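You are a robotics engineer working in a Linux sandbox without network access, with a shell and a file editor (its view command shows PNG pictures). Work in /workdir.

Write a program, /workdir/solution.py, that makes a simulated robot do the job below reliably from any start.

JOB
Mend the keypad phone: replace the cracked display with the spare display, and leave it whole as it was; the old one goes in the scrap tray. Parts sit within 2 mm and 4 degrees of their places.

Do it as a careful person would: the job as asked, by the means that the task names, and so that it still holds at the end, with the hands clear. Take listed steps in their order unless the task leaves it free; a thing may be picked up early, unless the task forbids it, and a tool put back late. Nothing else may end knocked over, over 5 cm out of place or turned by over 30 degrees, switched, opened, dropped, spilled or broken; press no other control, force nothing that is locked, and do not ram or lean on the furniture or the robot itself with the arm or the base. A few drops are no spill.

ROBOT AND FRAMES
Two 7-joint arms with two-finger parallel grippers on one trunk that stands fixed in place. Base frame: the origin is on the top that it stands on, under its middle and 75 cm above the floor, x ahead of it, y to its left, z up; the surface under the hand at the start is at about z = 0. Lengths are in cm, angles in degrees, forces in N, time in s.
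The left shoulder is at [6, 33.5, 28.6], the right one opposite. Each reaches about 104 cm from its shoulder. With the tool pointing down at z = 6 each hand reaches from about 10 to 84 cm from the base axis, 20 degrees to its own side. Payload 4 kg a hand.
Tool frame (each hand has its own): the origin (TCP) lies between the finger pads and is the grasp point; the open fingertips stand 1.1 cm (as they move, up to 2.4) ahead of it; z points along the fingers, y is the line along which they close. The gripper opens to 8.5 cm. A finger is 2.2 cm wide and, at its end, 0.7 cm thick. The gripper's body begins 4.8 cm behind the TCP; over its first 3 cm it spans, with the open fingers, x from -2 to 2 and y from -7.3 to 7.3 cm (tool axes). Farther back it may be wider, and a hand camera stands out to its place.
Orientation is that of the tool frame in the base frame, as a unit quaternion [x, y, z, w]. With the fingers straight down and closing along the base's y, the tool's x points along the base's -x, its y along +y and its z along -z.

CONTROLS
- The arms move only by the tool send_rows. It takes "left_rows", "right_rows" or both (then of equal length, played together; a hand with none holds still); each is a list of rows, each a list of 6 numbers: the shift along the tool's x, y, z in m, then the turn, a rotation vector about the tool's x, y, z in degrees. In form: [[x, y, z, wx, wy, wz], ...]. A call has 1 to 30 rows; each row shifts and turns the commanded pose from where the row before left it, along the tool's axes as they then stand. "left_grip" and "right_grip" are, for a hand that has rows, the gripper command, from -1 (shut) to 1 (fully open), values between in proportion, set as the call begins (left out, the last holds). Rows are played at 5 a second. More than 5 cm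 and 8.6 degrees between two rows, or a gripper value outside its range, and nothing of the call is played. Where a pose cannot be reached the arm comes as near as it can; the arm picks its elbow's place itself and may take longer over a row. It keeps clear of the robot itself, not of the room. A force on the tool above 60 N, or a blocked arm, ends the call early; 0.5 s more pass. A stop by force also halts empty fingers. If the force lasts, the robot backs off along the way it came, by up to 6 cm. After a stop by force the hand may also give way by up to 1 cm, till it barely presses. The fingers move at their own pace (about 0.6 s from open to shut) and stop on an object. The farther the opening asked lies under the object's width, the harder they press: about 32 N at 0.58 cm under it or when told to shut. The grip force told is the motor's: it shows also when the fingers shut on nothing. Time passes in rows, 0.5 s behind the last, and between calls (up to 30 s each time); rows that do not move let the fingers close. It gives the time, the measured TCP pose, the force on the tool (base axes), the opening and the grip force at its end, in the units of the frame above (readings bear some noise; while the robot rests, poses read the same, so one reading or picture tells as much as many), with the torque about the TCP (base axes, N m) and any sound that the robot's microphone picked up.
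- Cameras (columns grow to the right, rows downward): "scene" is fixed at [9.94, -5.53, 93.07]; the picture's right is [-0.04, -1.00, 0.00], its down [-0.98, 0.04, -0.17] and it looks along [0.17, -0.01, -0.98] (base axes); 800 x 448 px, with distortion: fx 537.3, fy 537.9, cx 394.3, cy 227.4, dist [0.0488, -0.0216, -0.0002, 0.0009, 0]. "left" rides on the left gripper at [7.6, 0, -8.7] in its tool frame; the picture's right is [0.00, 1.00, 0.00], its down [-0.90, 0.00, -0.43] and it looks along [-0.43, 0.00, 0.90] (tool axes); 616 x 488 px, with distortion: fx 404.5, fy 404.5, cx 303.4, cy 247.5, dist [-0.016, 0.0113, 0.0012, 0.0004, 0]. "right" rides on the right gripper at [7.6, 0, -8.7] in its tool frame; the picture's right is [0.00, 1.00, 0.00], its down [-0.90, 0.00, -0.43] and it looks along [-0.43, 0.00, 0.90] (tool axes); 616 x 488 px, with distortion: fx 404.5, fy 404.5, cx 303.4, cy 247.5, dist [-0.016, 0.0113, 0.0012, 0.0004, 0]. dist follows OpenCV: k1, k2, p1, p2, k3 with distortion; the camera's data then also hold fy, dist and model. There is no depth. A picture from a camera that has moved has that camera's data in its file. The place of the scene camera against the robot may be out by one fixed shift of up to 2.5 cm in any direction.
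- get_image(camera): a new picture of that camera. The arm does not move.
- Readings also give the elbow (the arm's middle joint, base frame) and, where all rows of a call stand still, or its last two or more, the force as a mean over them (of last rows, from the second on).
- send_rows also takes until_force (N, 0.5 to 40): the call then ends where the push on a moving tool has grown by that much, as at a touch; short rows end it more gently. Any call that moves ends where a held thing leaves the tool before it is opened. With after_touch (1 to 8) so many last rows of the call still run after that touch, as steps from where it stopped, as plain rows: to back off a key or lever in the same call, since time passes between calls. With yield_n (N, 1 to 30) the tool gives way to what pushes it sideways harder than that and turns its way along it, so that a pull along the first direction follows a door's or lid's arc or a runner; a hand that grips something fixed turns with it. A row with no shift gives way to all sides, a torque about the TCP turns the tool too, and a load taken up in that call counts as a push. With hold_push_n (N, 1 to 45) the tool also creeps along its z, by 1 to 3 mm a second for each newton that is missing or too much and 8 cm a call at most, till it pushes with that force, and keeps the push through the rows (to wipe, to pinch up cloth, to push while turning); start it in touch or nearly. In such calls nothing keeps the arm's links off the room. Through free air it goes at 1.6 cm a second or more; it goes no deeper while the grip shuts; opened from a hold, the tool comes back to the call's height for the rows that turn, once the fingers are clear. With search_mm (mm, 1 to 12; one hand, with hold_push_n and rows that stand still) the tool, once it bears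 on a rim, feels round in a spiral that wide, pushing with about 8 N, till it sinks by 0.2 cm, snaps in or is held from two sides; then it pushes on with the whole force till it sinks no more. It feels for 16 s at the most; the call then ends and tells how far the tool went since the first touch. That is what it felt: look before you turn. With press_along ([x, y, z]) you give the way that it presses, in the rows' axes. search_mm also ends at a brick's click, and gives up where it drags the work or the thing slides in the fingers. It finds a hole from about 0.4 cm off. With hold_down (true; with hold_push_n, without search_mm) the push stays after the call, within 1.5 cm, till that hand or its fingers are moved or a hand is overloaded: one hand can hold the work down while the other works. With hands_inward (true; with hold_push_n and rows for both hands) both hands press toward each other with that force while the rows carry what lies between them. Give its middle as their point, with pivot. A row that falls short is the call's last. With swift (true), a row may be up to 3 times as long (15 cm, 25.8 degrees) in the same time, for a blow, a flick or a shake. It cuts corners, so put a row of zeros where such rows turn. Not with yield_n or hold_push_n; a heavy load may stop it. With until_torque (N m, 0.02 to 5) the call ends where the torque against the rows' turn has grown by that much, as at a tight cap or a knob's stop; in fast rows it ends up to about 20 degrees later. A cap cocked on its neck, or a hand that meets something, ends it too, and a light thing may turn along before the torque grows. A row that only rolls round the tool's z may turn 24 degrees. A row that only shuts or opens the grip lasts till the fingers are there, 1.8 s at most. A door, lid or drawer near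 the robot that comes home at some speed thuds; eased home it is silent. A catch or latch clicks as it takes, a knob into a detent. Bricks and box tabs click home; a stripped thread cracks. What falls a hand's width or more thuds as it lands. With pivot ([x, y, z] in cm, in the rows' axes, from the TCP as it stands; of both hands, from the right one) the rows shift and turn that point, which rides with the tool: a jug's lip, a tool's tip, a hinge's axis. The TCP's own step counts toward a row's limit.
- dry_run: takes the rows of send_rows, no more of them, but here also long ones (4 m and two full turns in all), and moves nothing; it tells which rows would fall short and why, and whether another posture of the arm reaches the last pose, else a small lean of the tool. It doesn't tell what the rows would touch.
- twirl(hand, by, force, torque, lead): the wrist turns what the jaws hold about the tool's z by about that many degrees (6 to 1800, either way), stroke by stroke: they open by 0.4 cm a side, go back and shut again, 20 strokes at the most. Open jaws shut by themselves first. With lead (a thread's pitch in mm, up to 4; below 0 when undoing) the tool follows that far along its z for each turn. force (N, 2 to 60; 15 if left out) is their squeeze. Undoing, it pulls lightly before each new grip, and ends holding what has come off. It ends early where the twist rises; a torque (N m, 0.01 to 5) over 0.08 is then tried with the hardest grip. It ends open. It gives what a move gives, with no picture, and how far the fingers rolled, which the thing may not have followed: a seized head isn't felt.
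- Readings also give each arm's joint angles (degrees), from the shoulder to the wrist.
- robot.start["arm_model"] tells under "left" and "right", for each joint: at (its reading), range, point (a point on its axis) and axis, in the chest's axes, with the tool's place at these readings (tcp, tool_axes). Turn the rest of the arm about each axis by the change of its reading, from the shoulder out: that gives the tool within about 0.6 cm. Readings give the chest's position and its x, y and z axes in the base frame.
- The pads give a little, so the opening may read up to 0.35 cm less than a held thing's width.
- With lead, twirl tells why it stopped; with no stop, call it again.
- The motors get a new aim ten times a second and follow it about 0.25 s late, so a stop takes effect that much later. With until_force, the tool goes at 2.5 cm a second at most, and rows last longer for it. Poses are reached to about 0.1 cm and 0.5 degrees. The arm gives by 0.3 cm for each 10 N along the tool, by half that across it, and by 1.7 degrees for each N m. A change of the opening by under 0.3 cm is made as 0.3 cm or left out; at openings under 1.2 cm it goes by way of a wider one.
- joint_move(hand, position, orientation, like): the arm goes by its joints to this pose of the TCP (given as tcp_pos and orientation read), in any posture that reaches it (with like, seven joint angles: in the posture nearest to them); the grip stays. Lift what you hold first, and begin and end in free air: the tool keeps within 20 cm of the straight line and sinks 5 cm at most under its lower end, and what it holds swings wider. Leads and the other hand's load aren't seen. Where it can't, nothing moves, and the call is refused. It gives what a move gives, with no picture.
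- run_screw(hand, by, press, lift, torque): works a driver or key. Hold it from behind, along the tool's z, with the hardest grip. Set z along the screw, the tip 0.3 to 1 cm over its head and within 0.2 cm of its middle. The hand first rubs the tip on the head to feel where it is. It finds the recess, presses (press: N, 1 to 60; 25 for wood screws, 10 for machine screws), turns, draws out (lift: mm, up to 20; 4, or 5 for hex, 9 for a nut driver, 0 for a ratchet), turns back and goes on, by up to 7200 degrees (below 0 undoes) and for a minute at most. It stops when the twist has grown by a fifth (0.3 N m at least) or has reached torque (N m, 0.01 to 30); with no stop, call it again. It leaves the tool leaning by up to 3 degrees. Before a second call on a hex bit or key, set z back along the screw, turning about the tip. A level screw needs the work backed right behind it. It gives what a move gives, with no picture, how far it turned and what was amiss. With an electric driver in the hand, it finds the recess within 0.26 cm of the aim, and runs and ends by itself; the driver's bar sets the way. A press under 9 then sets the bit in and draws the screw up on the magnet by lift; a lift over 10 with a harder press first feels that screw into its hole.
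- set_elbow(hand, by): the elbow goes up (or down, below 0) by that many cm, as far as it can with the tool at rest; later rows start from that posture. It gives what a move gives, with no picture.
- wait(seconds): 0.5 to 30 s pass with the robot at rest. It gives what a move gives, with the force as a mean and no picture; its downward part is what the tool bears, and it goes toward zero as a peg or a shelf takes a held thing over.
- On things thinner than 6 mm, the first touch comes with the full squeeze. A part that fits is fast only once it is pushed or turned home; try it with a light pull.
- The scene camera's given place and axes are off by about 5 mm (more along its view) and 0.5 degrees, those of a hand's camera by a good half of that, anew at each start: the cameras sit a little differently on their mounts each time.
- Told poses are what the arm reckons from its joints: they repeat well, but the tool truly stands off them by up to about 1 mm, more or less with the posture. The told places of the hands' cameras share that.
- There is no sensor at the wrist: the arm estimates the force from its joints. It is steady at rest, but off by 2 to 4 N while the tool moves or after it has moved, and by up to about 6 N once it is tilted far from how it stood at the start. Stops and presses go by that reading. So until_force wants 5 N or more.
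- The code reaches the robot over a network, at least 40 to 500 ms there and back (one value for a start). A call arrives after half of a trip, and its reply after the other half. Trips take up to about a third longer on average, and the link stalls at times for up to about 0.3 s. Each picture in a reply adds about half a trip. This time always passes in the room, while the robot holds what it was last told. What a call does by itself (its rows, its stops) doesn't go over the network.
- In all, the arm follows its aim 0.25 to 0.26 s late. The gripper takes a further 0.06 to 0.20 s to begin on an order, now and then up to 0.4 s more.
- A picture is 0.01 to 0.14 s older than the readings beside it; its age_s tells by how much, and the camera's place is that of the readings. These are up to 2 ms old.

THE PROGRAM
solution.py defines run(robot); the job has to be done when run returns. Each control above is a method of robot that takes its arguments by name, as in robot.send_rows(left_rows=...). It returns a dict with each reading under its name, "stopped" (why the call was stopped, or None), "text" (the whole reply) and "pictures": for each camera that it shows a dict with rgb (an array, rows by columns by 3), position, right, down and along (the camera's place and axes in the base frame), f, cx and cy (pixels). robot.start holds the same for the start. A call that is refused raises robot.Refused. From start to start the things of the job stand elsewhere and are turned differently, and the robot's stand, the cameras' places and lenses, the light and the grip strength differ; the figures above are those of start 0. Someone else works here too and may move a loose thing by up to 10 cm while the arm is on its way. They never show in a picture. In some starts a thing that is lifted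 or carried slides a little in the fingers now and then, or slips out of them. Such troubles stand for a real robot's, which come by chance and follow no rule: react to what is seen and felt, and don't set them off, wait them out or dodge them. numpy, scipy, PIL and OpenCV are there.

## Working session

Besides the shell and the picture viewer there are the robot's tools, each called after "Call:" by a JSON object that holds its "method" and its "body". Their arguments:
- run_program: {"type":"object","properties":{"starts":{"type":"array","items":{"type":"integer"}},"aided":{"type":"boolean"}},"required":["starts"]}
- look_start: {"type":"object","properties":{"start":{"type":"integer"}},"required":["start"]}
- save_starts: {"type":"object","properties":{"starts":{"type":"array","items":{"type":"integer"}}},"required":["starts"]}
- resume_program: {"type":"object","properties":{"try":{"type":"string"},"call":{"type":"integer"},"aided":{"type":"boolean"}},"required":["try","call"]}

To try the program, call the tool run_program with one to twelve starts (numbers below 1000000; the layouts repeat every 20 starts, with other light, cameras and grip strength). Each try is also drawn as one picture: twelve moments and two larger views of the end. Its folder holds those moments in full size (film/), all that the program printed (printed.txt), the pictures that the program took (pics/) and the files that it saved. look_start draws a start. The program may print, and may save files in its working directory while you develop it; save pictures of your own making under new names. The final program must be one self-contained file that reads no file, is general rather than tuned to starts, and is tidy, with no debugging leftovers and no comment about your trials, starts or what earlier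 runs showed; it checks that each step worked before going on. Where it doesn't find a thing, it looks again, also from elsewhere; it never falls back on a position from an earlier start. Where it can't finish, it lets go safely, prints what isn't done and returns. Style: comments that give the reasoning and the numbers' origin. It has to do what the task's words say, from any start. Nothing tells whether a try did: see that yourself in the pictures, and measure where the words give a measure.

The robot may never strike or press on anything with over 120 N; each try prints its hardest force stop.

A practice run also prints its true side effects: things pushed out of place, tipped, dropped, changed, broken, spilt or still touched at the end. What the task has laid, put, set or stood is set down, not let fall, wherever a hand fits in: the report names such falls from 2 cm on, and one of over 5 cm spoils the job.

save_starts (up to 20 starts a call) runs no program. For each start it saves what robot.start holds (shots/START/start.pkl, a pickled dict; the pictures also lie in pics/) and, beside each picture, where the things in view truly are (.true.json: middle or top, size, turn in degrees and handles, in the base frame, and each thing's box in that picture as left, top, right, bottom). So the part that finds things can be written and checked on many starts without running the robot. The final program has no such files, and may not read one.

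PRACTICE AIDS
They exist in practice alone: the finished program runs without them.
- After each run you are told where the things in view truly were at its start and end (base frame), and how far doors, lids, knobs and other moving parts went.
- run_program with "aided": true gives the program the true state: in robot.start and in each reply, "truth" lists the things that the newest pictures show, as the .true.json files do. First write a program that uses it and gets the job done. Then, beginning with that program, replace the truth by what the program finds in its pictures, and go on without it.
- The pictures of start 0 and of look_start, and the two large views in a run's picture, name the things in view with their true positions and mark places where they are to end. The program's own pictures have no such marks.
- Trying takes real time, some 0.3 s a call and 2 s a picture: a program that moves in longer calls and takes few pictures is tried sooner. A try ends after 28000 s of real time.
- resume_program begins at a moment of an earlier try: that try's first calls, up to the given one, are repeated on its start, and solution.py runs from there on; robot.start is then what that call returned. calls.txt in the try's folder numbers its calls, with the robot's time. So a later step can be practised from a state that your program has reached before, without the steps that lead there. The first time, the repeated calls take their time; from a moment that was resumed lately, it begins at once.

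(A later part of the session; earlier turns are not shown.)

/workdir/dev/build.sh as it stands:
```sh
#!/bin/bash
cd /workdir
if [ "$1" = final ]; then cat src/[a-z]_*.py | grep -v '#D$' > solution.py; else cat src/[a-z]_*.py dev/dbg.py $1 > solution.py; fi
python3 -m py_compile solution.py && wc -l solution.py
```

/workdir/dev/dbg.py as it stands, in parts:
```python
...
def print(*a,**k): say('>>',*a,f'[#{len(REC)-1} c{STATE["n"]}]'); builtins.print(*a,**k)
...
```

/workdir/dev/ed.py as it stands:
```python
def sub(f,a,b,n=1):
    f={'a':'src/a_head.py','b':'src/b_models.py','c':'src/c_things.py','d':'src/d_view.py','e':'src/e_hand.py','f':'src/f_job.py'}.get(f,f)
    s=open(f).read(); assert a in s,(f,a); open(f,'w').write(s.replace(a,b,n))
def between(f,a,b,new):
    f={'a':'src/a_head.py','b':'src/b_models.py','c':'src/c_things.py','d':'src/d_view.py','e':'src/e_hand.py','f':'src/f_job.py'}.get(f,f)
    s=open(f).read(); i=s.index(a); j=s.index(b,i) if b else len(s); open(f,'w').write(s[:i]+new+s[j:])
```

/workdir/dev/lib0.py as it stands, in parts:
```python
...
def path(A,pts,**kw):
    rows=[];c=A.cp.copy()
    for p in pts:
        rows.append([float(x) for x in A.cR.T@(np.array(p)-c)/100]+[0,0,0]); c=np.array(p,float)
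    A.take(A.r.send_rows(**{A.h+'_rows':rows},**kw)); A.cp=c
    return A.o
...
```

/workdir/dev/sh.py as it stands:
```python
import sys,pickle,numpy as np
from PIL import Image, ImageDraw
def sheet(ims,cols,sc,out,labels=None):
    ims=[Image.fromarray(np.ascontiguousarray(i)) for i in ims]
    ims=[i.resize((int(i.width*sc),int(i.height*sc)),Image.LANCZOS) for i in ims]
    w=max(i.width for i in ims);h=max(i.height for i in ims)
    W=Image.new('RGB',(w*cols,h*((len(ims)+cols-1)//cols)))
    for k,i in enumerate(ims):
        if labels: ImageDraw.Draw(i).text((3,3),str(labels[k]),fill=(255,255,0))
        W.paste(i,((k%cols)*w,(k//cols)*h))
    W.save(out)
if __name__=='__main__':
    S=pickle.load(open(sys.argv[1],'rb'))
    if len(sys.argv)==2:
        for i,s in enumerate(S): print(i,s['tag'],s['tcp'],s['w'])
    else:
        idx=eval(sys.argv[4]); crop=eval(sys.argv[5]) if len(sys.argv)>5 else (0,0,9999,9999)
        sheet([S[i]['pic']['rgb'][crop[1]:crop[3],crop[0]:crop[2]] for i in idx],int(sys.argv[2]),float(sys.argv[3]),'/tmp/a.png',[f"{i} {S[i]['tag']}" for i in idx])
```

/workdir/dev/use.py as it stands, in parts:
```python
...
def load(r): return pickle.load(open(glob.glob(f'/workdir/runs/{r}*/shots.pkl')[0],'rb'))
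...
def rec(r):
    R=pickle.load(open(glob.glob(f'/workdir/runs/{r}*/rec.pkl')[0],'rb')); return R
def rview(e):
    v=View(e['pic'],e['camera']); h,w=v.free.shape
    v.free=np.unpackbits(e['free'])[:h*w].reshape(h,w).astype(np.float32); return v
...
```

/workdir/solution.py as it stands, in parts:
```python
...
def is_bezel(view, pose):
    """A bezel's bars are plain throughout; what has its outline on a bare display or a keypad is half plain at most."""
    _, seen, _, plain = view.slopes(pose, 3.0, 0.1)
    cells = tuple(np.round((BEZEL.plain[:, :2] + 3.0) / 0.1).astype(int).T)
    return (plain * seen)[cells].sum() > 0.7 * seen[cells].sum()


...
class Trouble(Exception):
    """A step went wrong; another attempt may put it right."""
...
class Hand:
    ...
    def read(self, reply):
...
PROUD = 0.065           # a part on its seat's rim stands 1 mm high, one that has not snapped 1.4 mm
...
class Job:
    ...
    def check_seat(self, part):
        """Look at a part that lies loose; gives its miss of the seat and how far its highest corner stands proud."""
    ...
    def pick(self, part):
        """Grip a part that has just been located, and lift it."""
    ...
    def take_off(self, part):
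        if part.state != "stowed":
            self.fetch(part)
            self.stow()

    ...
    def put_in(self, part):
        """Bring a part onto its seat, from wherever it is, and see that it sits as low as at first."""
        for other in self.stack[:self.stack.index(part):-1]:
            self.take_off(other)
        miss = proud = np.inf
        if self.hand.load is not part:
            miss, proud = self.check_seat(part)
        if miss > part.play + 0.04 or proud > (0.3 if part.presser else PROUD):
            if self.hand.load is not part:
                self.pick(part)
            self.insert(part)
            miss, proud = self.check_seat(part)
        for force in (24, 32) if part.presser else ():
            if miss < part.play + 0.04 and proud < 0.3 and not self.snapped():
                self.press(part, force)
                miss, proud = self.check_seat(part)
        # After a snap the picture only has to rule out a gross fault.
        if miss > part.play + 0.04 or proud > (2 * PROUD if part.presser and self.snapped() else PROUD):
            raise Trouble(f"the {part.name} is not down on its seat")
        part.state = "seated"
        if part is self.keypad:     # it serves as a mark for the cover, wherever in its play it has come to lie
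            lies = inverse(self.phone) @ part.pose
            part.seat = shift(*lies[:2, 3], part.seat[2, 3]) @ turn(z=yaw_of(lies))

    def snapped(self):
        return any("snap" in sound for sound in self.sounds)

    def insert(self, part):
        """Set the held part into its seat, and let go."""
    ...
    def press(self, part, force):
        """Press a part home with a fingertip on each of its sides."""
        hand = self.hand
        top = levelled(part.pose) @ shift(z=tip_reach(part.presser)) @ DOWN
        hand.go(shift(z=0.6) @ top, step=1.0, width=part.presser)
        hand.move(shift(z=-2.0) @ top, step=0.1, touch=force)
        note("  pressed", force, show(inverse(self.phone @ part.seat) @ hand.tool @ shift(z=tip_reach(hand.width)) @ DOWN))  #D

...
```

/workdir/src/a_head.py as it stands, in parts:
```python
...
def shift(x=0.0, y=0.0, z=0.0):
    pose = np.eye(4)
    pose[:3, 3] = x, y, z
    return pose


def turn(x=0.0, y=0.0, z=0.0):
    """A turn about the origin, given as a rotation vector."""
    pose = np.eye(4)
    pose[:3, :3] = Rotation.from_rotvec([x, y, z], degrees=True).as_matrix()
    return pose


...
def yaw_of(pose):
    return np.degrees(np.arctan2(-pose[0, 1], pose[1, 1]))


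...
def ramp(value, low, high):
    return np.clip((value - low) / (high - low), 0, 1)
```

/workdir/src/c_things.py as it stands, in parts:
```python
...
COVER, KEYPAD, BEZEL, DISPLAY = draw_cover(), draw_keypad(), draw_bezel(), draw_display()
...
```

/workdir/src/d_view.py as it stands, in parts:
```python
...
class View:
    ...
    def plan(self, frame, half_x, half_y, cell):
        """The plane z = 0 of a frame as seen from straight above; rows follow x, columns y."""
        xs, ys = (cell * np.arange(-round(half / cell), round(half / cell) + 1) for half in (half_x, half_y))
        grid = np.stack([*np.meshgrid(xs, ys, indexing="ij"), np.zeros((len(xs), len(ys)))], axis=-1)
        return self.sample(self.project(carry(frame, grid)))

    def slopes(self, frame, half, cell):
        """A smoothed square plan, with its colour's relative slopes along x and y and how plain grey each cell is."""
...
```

```bash
cd /workdir; grep -v "      mv" runs/047_start350/log.txt | awk '/XX bezel/,/STEP fit the keypad/' | cut -c1-200; echo ------; grep -v "      mv" runs/047_start146/log.txt | awk '/XX bezel/,/STEP fit the keypad/' | cut -c1-200; python3 dev/endcheck.py 047
```

```text
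>> XX bezel [ 30.  13.   1. -31.] -> [37.  4.  0. -0.] [#47 c184]
    #48 c186 BEZEL []
    #49 c189 BEZEL ['0.96/0.77', '0.96/0.77', '0.96/0.77']
    #50 c191 BEZEL ['0.96/1.00', '0.96/1.00', '0.95/1.00']
    #51 c193 BEZEL ['0.98/1.00', '0.98/1.00', '0.98/1.00']
  located bezel [36.541  3.961  0.354  0.261 -0.605 -0.013] TRUE [36.2, 4.0, 0.2] 0 t0
  at grip 0 0 0.0 [-0.029  0.009 -0.033  0.115 -0.115  0.103] False [-0.6  0.4 -0.1]
  gripped 4.27 26.8 [ 0.2 -0.1  0. ]
    #52 c199 BEZEL ['0.82/0.77', '0.57/0.81', '0.54/0.79']
  hold [-0.043 -0.006  0.003  0.171 -0.077  0.142] 4.27  TRUE [36.2, 4.0, 3.7] 0 t0
    #53 c201 BEZEL ['0.95/0.78', '0.95/0.78', '0.95/0.78']
  hold [-0.049  0.006  0.007 -0.071 -0.124 -0.006] 4.27  TRUE [31.2, -5.0, 3.6] 0 t0
    #53 c201 PHONE ['0.95/1.00', '0.95/1.00', '0.95/1.00']
  on phone [-0.013  0.04   1.39  -0.291 -0.053  0.005] phone [28.853 -5.027  1.934 -0.009  0.045  0.104]
    #54 c203 BEZEL ['0.85/0.78', '0.77/0.78', '0.77/0.78']
  hold [ 0.003  0.021 -0.076 -0.422 -0.901 -0.225] 4.27  TRUE [31.2, -5.0, 2.9] 0 t0
    #54 c203 PHONE ['0.93/1.00', '0.93/1.00', '0.93/1.00']
  on phone [ 0.058  0.038  0.61  -0.212 -0.928 -0.25 ] phone [28.838 -5.026  1.91   0.019  0.027  0.139]
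    #55 c206 BEZEL ['0.98/0.77', '0.98/0.77', '0.98/0.77']
  hold [-0.061 -0.001  0.025 -0.03  -0.049  0.001] 4.27  TRUE [31.2, -5.0, 2.4] 1 t1
    #55 c206 PHONE ['0.99/1.00', '0.99/1.00', '0.98/1.00']
  on phone [-0.031 -0.023  0.177  0.511  0.871  0.529] phone [28.805 -5.043  1.924  0.032 -0.003  0.045]
  TOUCH bezel 0.051 [0.196 0.235 0.12  0.158] True
  pushed [-0.001 -0.063  0.097  0.511  0.871  0.414]
    #56 c211 BEZEL ['0.95/1.00', '0.95/1.00', '0.95/1.00']
  located bezel [31.544 -5.067  2.465 -0.164 -0.258  0.499] TRUE [31.2, -5.1, 2.3] 1 t0
    #56 c211 PHONE ['0.95/1.00', '0.95/1.00', '0.95/1.00']
  on phone [ 0.002 -0.037  0.097 -0.171 -0.236  0.564] phone [28.846 -5.027  1.924  0.007 -0.022 -0.065]
  CHECK bezel 0.062 [0.128 0.092 0.1   0.064]
  pressed 24 [ 0.068 -0.299  0.149 -0.236 -0.207  0.524]
    #57 c216 BEZEL ['0.84/1.00', '0.84/1.00', '0.83/1.00']
  located bezel [31.538 -5.059  2.479  0.242 -0.377  0.975] TRUE [31.2, -5.1, 2.3] 1 t0
    #57 c216 PHONE ['0.94/1.00', '0.94/1.00', '0.94/1.00']
  on phone [-0.013 -0.032  0.107  0.237 -0.431  1.047] phone [28.854 -5.023  1.931  0.005  0.054 -0.072]
  CHECK bezel 0.079 [0.114 0.108 0.104 0.098]
  pressed 32 [-0.011 -0.153  0.137 -0.005 -0.054  0.988]
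    #58 c221 BEZEL ['0.98/1.00', '0.98/1.00', '0.98/1.00']
  located bezel [31.558 -5.     2.486  0.362 -0.211  1.189] TRUE [31.2, -5.0, 2.3] 1 t0
    #58 c221 PHONE ['0.94/1.00', '0.93/1.00', '0.93/1.00']
  on phone [-0.019  0.021  0.102  0.375 -0.224  1.215] phone [28.881 -5.02   1.941 -0.013  0.013 -0.026]
  CHECK bezel 0.075 [0.113 0.118 0.085 0.09 ]
>> fit the bezel: the bezel is not down on its seat [#58 c221]
STEP fit the bezel [call 221 t 318.4]
    #59 c223 BEZEL ['0.95/1.00', '0.95/1.00', '0.94/1.00']
  located bezel [31.538 -5.005  2.489  0.046 -0.443  1.133] TRUE [31.2, -5.0, 2.3] 1 t0
    #59 c223 PHONE ['0.93/1.00', '0.93/1.00', '0.93/1.00']
  on phone [-0.021  0.017  0.101  0.03  -0.425  1.138] phone [28.863 -5.022  1.944  0.017 -0.017 -0.006]
  CHECK bezel 0.068 [0.117 0.095 0.106 0.084]
  pressed 24 [ 0.016 -0.048  0.141 -0.016 -0.097  1.381]
    #60 c228 BEZEL ['0.98/1.00', '0.96/1.00', '0.96/1.00']
  located bezel [31.595 -5.001  2.46   0.349 -0.409  1.138] TRUE [31.3, -5.0, 2.3] 1 t0
    #60 c228 PHONE ['0.93/1.00', '0.93/1.00', '0.93/1.00']
  on phone [ 0.009  0.032  0.098  0.351 -0.413  1.113] phone [28.89  -5.034  1.919 -0.002  0.003  0.025]
  CHECK bezel 0.081 [0.102 0.105 0.09  0.093]
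  pressed 32 [-0.026 -0.062  0.177 -0.112 -0.003  1.006]
    #61 c233 BEZEL ['0.88/1.00', '0.88/1.00', '0.85/1.00']
  located bezel [31.626 -4.995  2.462 -0.097 -0.011  1.214] TRUE [31.3, -5.0, 2.3] 1 t0
    #61 c233 PHONE ['0.95/1.00', '0.95/1.00', '0.95/1.00']
  on phone [ 0.02   0.034  0.086 -0.125  0.004  1.121] phone [28.91  -5.034  1.931  0.027 -0.015  0.093]
  CHECK bezel 0.084 [0.127 0.094 0.078 0.045]
>> fit the bezel: the bezel is not down on its seat [#61 c233]
STEP fit the bezel [call 233 t 336.5]
    #62 c235 BEZEL ['0.89/1.00', '0.89/1.00', '0.86/1.00']
  located bezel [31.62  -4.978  2.473  0.189 -0.292  1.244] TRUE [31.3, -5.0, 2.3] 1 t0
    #62 c235 PHONE ['0.92/1.00', '0.92/1.00', '0.92/1.00']
  on phone [ 0.013  0.037  0.101  0.221 -0.282  1.213] phone [28.911 -5.017  1.929 -0.032 -0.01   0.03 ]
  CHECK bezel 0.091 [0.115 0.109 0.092 0.085]
  pressed 24 [ 0.083 -0.005  0.164  0.032  0.01   1.459]
    #63 c240 BEZEL ['0.93/1.00', '0.93/1.00', '0.93/1.00']
  located bezel [31.647 -5.026  2.477 -0.423 -0.134  1.041] TRUE [31.3, -5.0, 2.3] 1 t0
    #63 c240 PHONE ['0.93/1.00', '0.93/1.00', '0.93/1.00']
  on phone [ 0.043  0.004  0.109 -0.438 -0.097  0.962] phone [28.909 -5.034  1.923  0.015 -0.037  0.079]
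  CHECK bezel 0.079 [0.157 0.101 0.117 0.06 ]
    < heard: snap >
  pressed 32 [-0.01  -0.05   0.039 -0.015 -0.078  0.837]
    #64 c245 BEZEL ['0.98/1.00', '0.98/1.00', '0.98/1.00']
  located bezel [31.598 -5.003  2.371 -0.018 -0.682  0.942] TRUE [31.3, -5.0, 2.2] 1 t0
    #64 c245 PHONE ['0.92/1.00', '0.92/1.00', '0.92/1.00']
  on phone [ 0.001 -0.002 -0.    -0.044 -0.638  0.888] phone [28.901 -5.003  1.926  0.025 -0.044  0.055]
  CHECK bezel 0.042 [ 0.009 -0.018  0.016 -0.01 ]
STEP fit the keypad [call 245 t 355.4]
------
>> XX bezel [16.  4.  0.  0.] -> [13.  6.  0. -1.] [#45 c166]
    #46 c168 BEZEL ['0.92/1.00', '0.91/1.00', '0.90/1.00']
  located bezel [13.139  5.678  0.334  0.463 -0.586 -1.179] TRUE [12.8, 5.7, 0.2] -1 t0
    #47 c170 BEZEL ['0.93/1.00', '0.93/1.00', '0.93/1.00']
  located bezel [13.159  5.679  0.3   -0.181 -1.558 -1.186] TRUE [12.8, 5.7, 0.2] -1 t0
  at grip 0 0 0.0 [-0.051 -0.018  0.022  0.23   0.112 -0.043] False [-0.2 -0.5  2.4]
  gripped 4.32 40.0 [-0.5  1.2  5. ]
>> fit the bezel: the bezel slipped out of the fingers [#47 c174]
STEP fit the bezel [call 174 t 233.1]
    #48 c177 BEZEL ['0.92/1.00', '0.92/1.00', '0.90/1.00']
    #49 c179 BEZEL ['0.92/1.00', '0.92/1.00', '0.91/1.00']
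    #50 c181 BEZEL ['0.93/1.00', '0.93/1.00', '0.93/1.00']
  located bezel [13.154  5.643  0.267 -0.371 -1.112 -0.913] TRUE [12.8, 5.6, 0.2] -1 t0
  at grip 0 0 0.12 [ 0.064  0.016  0.01   0.115 -0.001  0.115] False [-0.3 -0.3  4.9]
  gripped 4.32 40.4 [ 0.2 -0.2  7.5]
    #51 c187 BEZEL ['0.75/0.78', '0.48/0.79', '0.36/0.79']
  hold [ 0.103  0.002  0.012 -0.139  0.092 -0.608] 4.32  TRUE [12.9, 5.7, 3.8] -2 t0
>> fit the bezel: the bezel slipped out of the fingers [#51 c188]
STEP fit the bezel [call 188 t 255.7]
    #52 c191 BEZEL ['0.72/1.00', '0.72/1.00', '0.71/1.00']
    #53 c193 BEZEL ['0.98/1.00', '0.98/1.00', '0.70/1.00']
    #54 c195 BEZEL ['0.98/1.00', '0.98/1.00', '0.98/1.00']
    flat? [22.393  0.444  0.468 -0.017 -0.009 -3.923] 0.37 0.9518181818181818
    flat? [22.139  0.51   0.78  -0.029  0.02  -3.945] 0.42 0.9518181818181818
  located bezel [ 22.193   0.519   0.927 -16.271  -0.797  -3.93 ] TRUE [21.8, 0.4, 0.9] -4 t16
  at grip 1 0 0.12 [ 0.032  0.005  0.072 -0.18   0.173  0.276] False [-1.1  0.9  2.3]
  gripped 4.4 2.7 [3.  3.2 8.4]
>> fit the bezel: the fingers closed badly on the bezel [#54 c200]
STEP fit the spare display [call 200 t 279.9]
    #55 c203 BEZEL ['0.98/1.00', '0.98/1.00', '0.45/1.00']
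    flat? [23.249  1.128  0.478 -0.007 -0.01  -0.252] 0.43 0.9518181818181818
    flat? [23.064  1.082  0.777  0.001  0.009 -0.469] 0.44 0.9518181818181818
  located bezel [ 22.896   0.957   0.858 -14.869  -0.236  -0.07 ] TRUE [22.5, 0.9, 0.8] 0 t15
    #56 c205 BEZEL ['0.98/1.00', '0.98/1.00', '0.98/1.00']
    flat? [23.201  0.957  0.48  -0.02   0.014 -0.065] 0.43 0.9518181818181818
    flat? [22.898  0.912  0.776 -0.02   0.031  0.856] 0.45 0.9518181818181818
  located bezel [ 22.841   1.015   0.869 -14.797  -0.215  -0.019] TRUE [22.5, 0.9, 0.8] 0 t15
  at grip 1 0 0.8 [ 0.03   0.097  0.374 -0.312  0.077  0.103] True [-0.7  0.8  1.1]
  gripped 4.4 2.2 [-2.9  3.5  6. ]
>> fit the spare display: the fingers closed badly on the bezel [#56 c210]
STEP fit the spare display [call 210 t 296.7]
    #57 c213 BEZEL ['0.98/1.00', '0.98/1.00', '0.50/1.00']
    flat? [23.172  1.138  0.444 -0.014  0.008 -0.985] 0.42 0.9518181818181818
    flat? [23.131  1.079  0.783 -0.007  0.007 -0.88 ] 0.42 0.9518181818181818
  located bezel [ 23.105   1.18    0.828 -14.142  -0.3    -1.027] TRUE [22.8, 1.1, 0.8] -1 t14
  at grip 0 0 0.12 [-0.031  0.018 -0.163 -0.247 -0.027  0.126] True [1.8 1.5 3.6]
  gripped 4.29 39.4 [-0.2  4.6  4.2]
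    #58 c220 BEZEL ['0.93/0.78', '0.93/0.78', '0.26/0.86']
  hold [-0.024 -0.004 -0.116  2.445 -0.285 -0.22 ] 4.29  TRUE [22.8, 1.8, 4.3] -1 t12
    #59 c223 BEZEL ['0.82/0.78', '0.82/0.78', '0.82/0.78']
  hold [-0.023 -0.004 -0.111  2.3   -0.205 -0.202] 4.29  TRUE [15.5, 4.0, 3.6] 0 t0
  lowered True [ 0.053 -0.03   0.072  0.106 -0.088  0.16 ] [-0.9  2.6  2.4]
    #60 c230 BEZEL ['0.86/1.00', '0.85/1.00', '0.85/1.00']
  located bezel [15.803  3.926  0.296 -0.392 -1.545 -0.458] TRUE [15.5, 3.9, 0.2] 0 t0
    #61 c233 DISPLAY ['0.97/1.00', '0.97/1.00', '0.97/1.00']
  located spare display [26.467 -4.946  2.202  0.294  0.449  0.301] TRUE [26.5, -5.0, 2.2] 0 t0
    #61 c233 PHONE ['0.99/1.00', '0.98/1.00', '0.98/1.00']
  on phone [-0.004 -0.005 -0.05   0.194  0.434  0.371] phone [23.79  -4.937  1.833  0.1    0.015 -0.07 ]
  CHECK spare display 0.019 [ 0.002  0.025 -0.024 -0.   ]
STEP fit the bezel [call 233 t 325.4]
    #62 c235 BEZEL ['0.87/1.00', '0.87/1.00', '0.87/1.00']
  located bezel [15.821  3.91   0.268 -0.365 -1.641 -0.346] TRUE [15.5, 3.9, 0.2] 0 t0
  at grip 0 0 0.0 [-0.009 -0.04   0.031 -0.    -0.115  0.107] False [ 0.7 -1.   1.7]
  gripped 4.29 39.5 [1.  0.6 4.9]
    #63 c241 BEZEL ['0.75/0.77', '0.75/0.77', '0.75/0.77']
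  hold [ 0.021 -0.002 -0.01  -0.168 -0.125 -0.016] 4.29  TRUE [15.4, 3.9, 3.8] 0 t0
    #64 c243 BEZEL ['0.77/0.77', '0.77/0.77', '0.75/0.77']
  hold [ 0.014  0.008  0.009 -0.337  0.11  -0.16 ] 4.29  TRUE [26.2, -4.9, 3.6] 0 t1
    #64 c243 PHONE ['0.96/1.00', '0.96/1.00', '0.96/1.00']
  on phone [ 0.01   0.091  1.419 -0.093  0.454 -0.196] phone [23.867 -4.995  1.894  0.099  0.001 -0.077]
    #65 c245 BEZEL ['0.98/0.77', '0.98/0.77', '0.98/0.77']
  hold [-0.002 -0.     0.033  0.004  0.215  0.065] 4.29  TRUE [26.2, -5.0, 2.9] 1 t0
    #65 c245 PHONE ['0.94/1.00', '0.94/1.00', '0.94/1.00']
  on phone [-0.038  0.059  0.681  0.264  0.152  0.527] phone [23.845 -4.997  1.885  0.083 -0.051 -0.003]
    #66 c248 BEZEL ['0.98/0.77', '0.98/0.77', '0.98/0.77']
  hold [ 0.004 -0.002  0.03   0.075  0.229  0.093] 4.29  TRUE [26.2, -5.0, 2.3] 0 t0
    #66 c248 PHONE ['0.82/1.00', '0.82/1.00', '0.82/1.00']
  on phone [0.025 0.003 0.135 0.346 0.163 0.049] phone [23.828 -5.     1.897  0.072 -0.049 -0.07 ]
  TOUCH bezel 0.027 [0.129 0.155 0.115 0.141] True
    < heard: snap >
  pushed [ 0.048 -0.007  0.025  0.346  0.049  0.049]
    #67 c253 BEZEL ['0.98/1.00', '0.98/1.00', '0.98/1.00']
  located bezel [26.562 -5.029  2.368  0.004  0.029 -0.202] TRUE [26.2, -5.1, 2.2] 0 t0
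    #67 c253 PHONE ['0.97/1.00', '0.97/1.00', '0.97/1.00']
  on phone [ 0.002 -0.007  0.025 -0.08   0.064 -0.17 ] phone [23.865 -5.021  1.898  0.085 -0.036 -0.032]
  CHECK bezel 0.014 [ 0.012 -0.003  0.019  0.004]
STEP fit the keypad [call 253 t 350.2]
start104 cover dz [-0.2 -0.1 -0.4 -0.3] keypad dz [-0.3 -0.2 -0.3 -0.2] keypad dxy [ 0.  -0.1] 0.82
start125 cover dz [ 0.   0.1 -0.1 -0. ] keypad dz [-0.1 -0.2 -0.1 -0.1] keypad dxy [0.2 0.1] 0.74
start146 cover dz [-0.2  0.1 -0.2  0.1] keypad dz [-0.2 -0.2 -0.1 -0.1] keypad dxy [0.3 0. ] 0.72
start167 cover dz [-0.4 -0.4 -0.3 -0.3] keypad dz [-0.4 -0.4 -0.3 -0.3] keypad dxy [-0.  -0.3] 0.73
start173 cover dz [ 0.3  0.6 -0.3  0. ] keypad dz [0.1 0.1 0.1 0.1] keypad dxy [ 0.  -0.1] 0.71
start350 cover dz [ 0.1 -0.1  0.  -0.2] keypad dz [-0.  -0.1 -0.  -0.1] keypad dxy [ 0.2 -0. ] 0.84
_start41 cover dz [-0.3  0.  -0.2  0.2] keypad dz [ 0.1 -0.1  0.7  0.6] keypad dxy [0.5 0. ] 0.83
_start62 cover dz [ 0.1  0.4 -0.2  0.1] keypad dz [-0.1 -0.   0.   0.1] keypad dxy [ 0.2 -0.2] 0.78
7_start8 cover dz [ 0.   0.2 -0.1  0. ] keypad dz [-0.1 -0.1 -0.1 -0.1] keypad dxy [0.2 0. ] 0.77
_start83 cover dz [0.5 0.6 0.  0.2] keypad dz [0.4 0.4 0.4 0.4] keypad dxy [-0.  0.] 0.83
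```

```bash
cd /workdir; cat > /tmp/e5.py <<'EOF'
exec(open('/workdir/dev/ed.py').read())
between('f','''        for other in self.stack[:self.stack.index(part):-1]:''','''        part.state = "seated"
''','''        def sits():     # after a snap the picture only has to rule out a gross fault
            return miss < part.play + 0.04 and proud < (2 * PROUD if part.presser and self.snapped() else PROUD)

        for other in self.stack[:self.stack.index(part):-1]:
            self.take_off(other)
        miss, proud = (np.inf, np.inf) if self.hand.load is part else self.check_seat(part)
        if not sits():
            if self.hand.load is not part:
                self.pick(part)
            self.insert(part)
            miss, proud = self.check_seat(part)
        for force in (24, 32) if part.presser else ():
            if miss < part.play + 0.04 and proud < 0.3 and not self.snapped():
                self.press(part, force)
                miss, proud = self.check_seat(part)
        if not sits():
            raise Trouble(f"the {part.name} is not down on its seat")
''')
EOF
python3 /tmp/e5.py; dev/build.sh final; awk 'length>120{print FILENAME": "FNR": "length}' solution.py; grep -n "note(\|#D\|dbg\|show(" solution.py; python3 -m pyflakes solution.py 2>&1 | head; sed -n '/^def scan/,/^def crack_share/p' solution.py; sed -n '/def park/,/def look/p' solution.py
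```

```text
1277 solution.py
python3.13: No module named pyflakes
def scan(view, model, guess, radius, swing, count, faint=False):
    """The likeliest poses in the plane of a guess, within a radius and a swing in yaw of it.

    For a faint thing, busy places are marked down: their many strong edges would outdo its own."""
    size = np.hypot(model.length, model.width) / 2
    cell = max(0.1, radius / 150, size / 60)
    margin, span = int(1.3 * size / cell) + 3, int(radius / cell)
    rgb, seen, (slope_x, slope_y), plain = view.slopes(guess, (margin + span) * cell, cell)
    shares, plain, layers = colour_shares(rgb), np.where(seen, plain, 0.7), {}

    def layer(inner, outer=None, way=None):
        """How well each cell shows a colour, or an edge that faces one of 16 ways.  Hidden cells count a little."""
        if (inner, outer, way) not in layers:
            score = shares[inner]
            if way is not None:
                x, y = np.cos(way * np.pi / 8), np.sin(way * np.pi / 8)
                contrast = np.maximum(np.linalg.norm(x * slope_x + y * slope_y, axis=2)
                                      - 0.7 * np.linalg.norm(y * slope_x - x * slope_y, axis=2), 0)
                beyond = 1 - 0.6 * score if COLOURS[outer] == "any" else shares[outer]
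                aside = np.round([1.3 * x, 1.3 * y]).astype(int)
                score = (contrast / (contrast + 0.05) * (0.15 + 0.85 * np.roll(score, aside, (0, 1)))
                         * (0.15 + 0.85 * np.roll(beyond, -aside, (0, 1))))
                score = cv2.blur(cv2.dilate(score.astype(np.float32), np.ones((3, 3))), (3, 3))
            layers[inner, outer, way] = np.where(seen, score, 0.25).astype(np.float32)
        return layers[inner, outer, way]

    edges, patches = model.edges[::1 + len(model.edges) // 70], model.patches
    eye = carry(inverse(guess), view.camera[:3, 3])
    stride = np.degrees(2 * cell / size)
    best, best_yaw = np.zeros((2, 2 * span + 1, 2 * span + 1), np.float32)
    for yaw in stride * np.arange(-int(swing / stride), int(swing / stride) + 1):
        places = carry(turn(z=yaw), np.vstack([edges[:, :3], patches[:, :3]]))
        places += (eye - places) * (places[:, 2:] / (places[:, 2:] - eye[2]))    # as seen on the plane
        cells = np.clip(np.round(places[:, :2] / cell).astype(int) + margin, 0, 2 * margin)
        ways = np.round((np.arctan2(edges[:, 7], edges[:, 6]) + np.radians(yaw)) * 8 / np.pi).astype(int) % 16
        keys = [*zip(*edges[:, 10:].astype(int).T, ways), *zip(patches[:, 3].astype(int))]
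        total = np.zeros_like(best)
        for (row, column), key in zip(cells, keys):
            total += layer(*key)[row:row + len(best), column:column + len(best)]
        if faint:
            cells = np.round(carry(turn(z=yaw), model.plain)[:, :2] / cell).astype(int) + margin
            total *= sum(plain[row:row + len(best), column:column + len(best)] for row, column in cells) ** 2
        best_yaw[total > best] = yaw
        best = np.maximum(best, total)
    poses = []
    while len(poses) < count and best.max() > 0:
        row, column = np.unravel_index(best.argmax(), best.shape)
        poses.append(guess @ shift((row - span) * cell, (column - span) * cell) @ turn(z=best_yaw[row, column]))
        cv2.circle(best, (int(column), int(row)), int(0.3 * size / cell), 0, -1)
    return poses


GOOD_MATCH = 0.62   # a right pose matches 0.75 to 1, a wrong one about 0.5 or less,
SURE_MATCH = 0.74   # but the best of a whole table's wrong ones nearly 0.7
LEVEL = (1, 1, 0.3, 0.5, 0.5, 10)       # spreads for a thing that lies flat at about the guessed height
LOOSE = (1, 1, 1, 15, 15, 10)           # and for one that may lie anyhow


def anything(view, pose):
    return True


def find(view, model, guess, radius, swing, spread=LOOSE, sight=0.45, rises=(0,), accept=anything, least=GOOD_MATCH):
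    """The model's pose near a guess (or that much higher), or None."""
    def fitted(seeds, spread=spread, **options):
        fits = [Fit(view, model, seed, spread, **options) for seed in seeds]
        return [fit for fit in fits if fit.sight > sight and accept(view, fit.pose)]

    def rank(fit):
        return fit.match + 0.2 * fit.sight

    count = 1 if radius < 1 else 3
    seeds = [scan(view, model, shift(z=rise) @ guess, radius, swing, count) for rise in rises]
    fits = fitted(sum(seeds, []))
    if len(model.plain) and swing == 180:   # the bezel is faint on the table, and so nearly square that any side fits
        faint = scan(view, model, shift(z=model.height) @ guess, radius, swing, count, faint=True)
        turned = [scan(view, model, seed @ turn(z=yaw), 0.9, 10, 1)[0] for seed in faint for yaw in (0, 90, 180, 270)]
        fits += fitted(turned, LEVEL, reaches=(3, 2, 2))
    if radius < 3:      # where the guess is good, a short reach keeps the fit off the neighbours' edges
        fits += fitted([guess, seeds[0][0]], reaches=(3, 2, 2))
    fits.sort(key=rank, reverse=True)
    if spread is LOOSE and not (fits and fits[0].match > 0.75):
        # A thing that leans, or lies higher or lower than guessed, looks stretched in the guess's plane.
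        planes = []
        for centre in [fit.pose for fit in fits[:1] if fit.match > 0.25] + [poses[0] for poses in seeds]:
            sightline = view.camera[:3, 3] - centre[:3, 3]
            planes += [centre @ turn(*lean) for lean in ((0, 15), (0, -15), (15, 0), (-15, 0))]
            planes += [shift(*(sightline * step)) @ centre for step in (-0.06, 0.06)]
        fits += fitted(scan(view, model, plane, 0.9, 10, 1)[0] for plane in planes)
    fits.sort(key=rank, reverse=True)
    return fits[0].pose if fits and fits[0].match > least else None


def crack_share(view, pose):
    def park(self):
        """The arms don't avoid each other, so the idle one waits far out on its own side."""
        place = shift(28, 52 * self.outward, 38) @ turn(z=40 * self.outward) @ DOWN
        self.go(place, within=1)
        if self.side == "right":    # it may stand with its elbow in and its wrist wound up, with little way left
            with suppress(self.robot.Refused):
                self.read(self.robot.joint_move(hand=self.side, position=place[:3, 3].tolist(), like=ELBOW_OUT,
                                                orientation=Rotation.from_matrix(place[:3, :3]).as_quat().tolist()))
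                self.aim = self.tool

    def look(self):
```

```bash
cd /workdir; cat > /tmp/t7.py <<'EOF'
exec(open('/workdir/dev/use.py').read())
cv2.setNumThreads(1)
from collections import defaultdict
D=defaultdict(list)
for d in sorted(glob.glob('/workdir/runs/0[2-4][0-9]_start*')):
    if not os.path.exists(d+'/rec.pkl'): continue
    try: R=pickle.load(open(d+'/rec.pkl','rb'))
    except Exception: continue
    for k,e in enumerate(R):
        if not e.get('truth'): continue
        t=[x for x in e['truth'] if x['name']=='display bezel']
        for n,fs in e['finds']:
            if n!='BEZEL' or not fs or e['w']<4.6: continue
            p,m,s=fs[0]
            if t and m>.62 and np.hypot(t[0]['centre'][0]-p[0,3],t[0]['centre'][1]-p[1,3])<.8 and abs((yaw_of(p)-t[0]['yaw']-90+180)%360-180)<8:
                v=rview(e); _,seen,_,plain=v.slopes(p,3.0,.1)
                cells=tuple(np.round((BEZEL.plain[:,:2]+3)/.1).astype(int).T)
                D['lean' if t[0]['tilt']>4 else 'seat' if 2.2<p[2,3]<2.8 else 'mat' if p[2,3]>.6 else 'table'].append(((plain*seen)[cells].sum()/max(1,seen[cells].sum()),os.path.basename(d),k,t[0]['tilt']))
for k,a in D.items():
    a.sort(); print(k,len(a),[(round(float(x[0]),2),)+x[1:] for x in a[:6]])
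EOF
time python3 /tmp/t7.py
```

```text
seat 271 [(1.0, '020_start5', 46, 0), (1.0, '020_start5', 47, 0), (1.0, '021_start0', 20, 0), (1.0, '021_start0', 80, 0), (1.0, '021_start13', 19, 0), (1.0, '021_start13', 73, 0)]
mat 211 [(0.46, '029_start57', 24, 1), (0.79, '038_start149', 25, 0), (0.79, '030_start78', 37, 2), (0.84, '029_start44', 39, 1), (0.85, '032_start102', 21, 2), (0.89, '035_start101', 44, 1)]
table 206 [(0.72, '047_start125', 65, 0), (0.74, '047_start125', 55, 0), (0.97, '047_start350', 49, 0), (1.0, '021_start13', 22, 0), (1.0, '021_start13', 68, 0), (1.0, '023_start2', 20, 0)]
lean 19 [(0.86, '038_start149', 24, 12), (0.89, '029_start57', 23, 12), (0.94, '029_start44', 38, 8), (0.96, '025_start10', 32, 12), (1.0, '023_start10', 37, 18), (1.0, '023_start10', 38, 18)]
real	2m7.001s
user	1m13.001s
sys	0m35.568s
```

```bash
cd /workdir; cat > /tmp/t8.py <<'EOF'
exec(open('/workdir/dev/use.py').read())
ims=[]
for r,k in (('029_start57',24),('038_start149',25),('030_start78',37),('029_start44',39),('047_start125',65),('047_start125',55)):
    e=rec(r)[k]; v=rview(e); p,m,s=[f for n,f in e['finds'] if n=='BEZEL'][0][0]
    rgb,seen,sl,plain=v.slopes(p,3.0,.1); cells=tuple(np.round((BEZEL.plain[:,:2]+3)/.1).astype(int).T)
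    print(r,k,round(m,2),'min ch',np.percentile(rgb.min(2)[cells],[10,50,90]),'grad',np.percentile(np.linalg.norm(sl,axis=(0,3))[cells],[10,50,90]))
    ims.append(cv2.resize(np.clip(v.plan(p,4,4,.025)[0]*150,0,255).astype(np.uint8),(320,320)))
sheet(ims,3,1,'/tmp/a.png')
EOF
python3 /tmp/t8.py
```

```text
029_start57 24 0.75 min ch [0.385 0.951 1.318] grad [0.01  0.123 0.349]
038_start149 25 0.92 min ch [0.419 0.922 1.334] grad [0.009 0.019 0.18 ]
030_start78 37 0.75 min ch [0.373 0.74  1.281] grad [0.014 0.05  0.16 ]
029_start44 39 0.93 min ch [0.416 0.889 1.3  ] grad [0.012 0.027 0.185]
047_start125 65 0.72 min ch [0.126 0.712 0.91 ] grad [0.007 0.015 0.094]
047_start125 55 0.74 min ch [0.127 0.71  0.914] grad [0.005 0.017 0.043]
```

View /tmp/a.png

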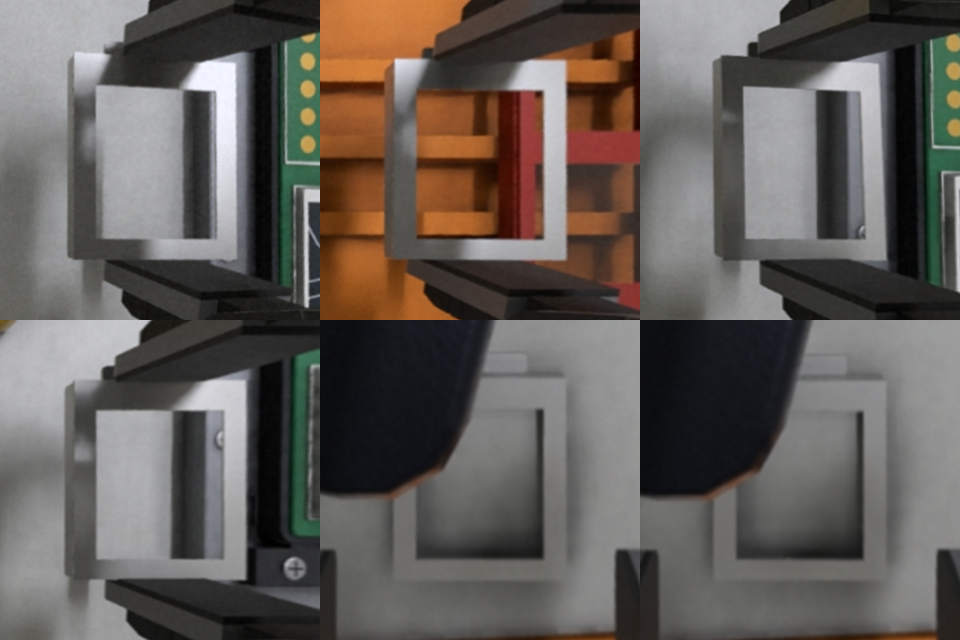

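```bash
cd /workdir; cat > /tmp/t9.py <<'EOF'
exec(open('/workdir/dev/use.py').read())
def share(v,p):
    _,seen,_,plain=v.slopes(p,3.0,.1); cells=tuple(np.round((BEZEL.plain[:,:2]+3)/.1).astype(int).T)
    return (plain*seen)[cells].sum()/max(1,seen[cells].sum())
import re
S=[]
txt=open('/dev/stdin').read()
cache={}
for l in txt.splitlines():
    m=re.match(r'(\S+) (\d+) \[(.*?)\]',l)
    if not m: continue
    if m[1] not in cache: cache={m[1]:pickle.load(open(f'/workdir/runs/{m[1]}/rec.pkl','rb'))}
    v=rview(cache[m[1]][int(m[2])]); a=np.array(m[3].split(),float); p=shift(*a[:3])@turn(*a[3:])
    S.append(round(float(share(v,p)),2))
print(S)
P=pickle.load(open('/tmp/plans.pkl','rb')); out=[]
for d,k,kind,m,rgb,seen in P:
    if kind!='false': continue
    rgb=rgb.astype(np.float32); rgb,seen=cv2.GaussianBlur(rgb,(0,0),.9)[::2,::2],seen[::2,::2]
    sl=np.gradient(rgb,axis=(0,1))/(rgb.mean(axis=2,keepdims=True)+.2)
    plain=ramp(np.linalg.norm(sl,axis=(0,3)),.22,.08)*ramp(rgb.min(axis=2),.28,.42)
    cells=tuple(np.round(BEZEL.plain[:,:2]/.1+[32,28]).astype(int).T); out.append((plain*seen)[cells].sum()/max(1,seen[cells].sum()))
print(np.sort(out)[-8:])
EOF
python3 /tmp/t9.py <<'EOF'
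045_start167 44 [33.  -6.   0.8 -2.7 -8.7 92.3]
045_start173 27 [ 23.  -14.2   0.7   2.4   3.6  89.7]
045_start8 29 [ 25.1 -14.    0.4   1.7  -3.1 -90.5]
045_start8 36 [ 45.2  15.9   4.2  11.8  -0.5 158.3]
045_start104 22 [  29.1    7.1    0.9   -2.5    4.8 -179. ]
045_start104 23 [29.9  7.1  0.5  2.1  6.8  1.2]
045_start104 26 [33.1 -4.5  0.4 -6.9 -5.2 -2.1]
045_start104 33 [30.9 -5.2  3.6  7.2  8.6  3.9]
045_start146 32 [26.4 -4.6  0.8 16.2  4.9  0.8]
045_start146 33 [ 28.8   5.8   0.8   0.2  -2.2 155.1]
045_start146 35 [ 27.   -4.5   1.3  -4.3  -3.5 -89.9]
045_start41 36 [  31.8   10.8    1.4    1.6   -2.1 -175.7]
045_start41 45 [  31.9   11.1    0.5   -3.6    7.5 -174.4]
045_start83 36 [ 34.    8.9   1.3  -1.7   3.1 176.5]
045_start83 46 [ 34.3   9.    0.9  -3.8  -1.3 176.3]
045_start62 35 [30.8 -5.6  3.5 -3.2  1.  -0.3]
045_start173 23 [ 24.3 -13.8   2.7  16.9   1.7 179.1]
EOF
```

```text
[0.33, 0.69, 0.74, 0.64, 0.33, 0.1, 0.06, 0.39, 0.56, 0.11, 0.53, 0.17, 0.24, 0.28, 0.22, 0.08, 0.34]
[0.422 0.443 0.48  0.481 0.502 0.573 0.58  0.604]
```

```bash
cd /workdir; python3 - <<'EOF'
exec(open('/workdir/dev/ed.py').read())
sub('d',"A bezel's bars are plain throughout; what has its outline on a bare display or a keypad is half plain at most.","A bare display or a keypad has much the outline of a bezel, but not its four plain grey bars.")
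EOF
dev/build.sh final; cp solution.py dev/final_048.py; md5sum solution.py
```

```text
1277 solution.py
978f804acd1b1609846faf44a1a46c60  solution.py
```

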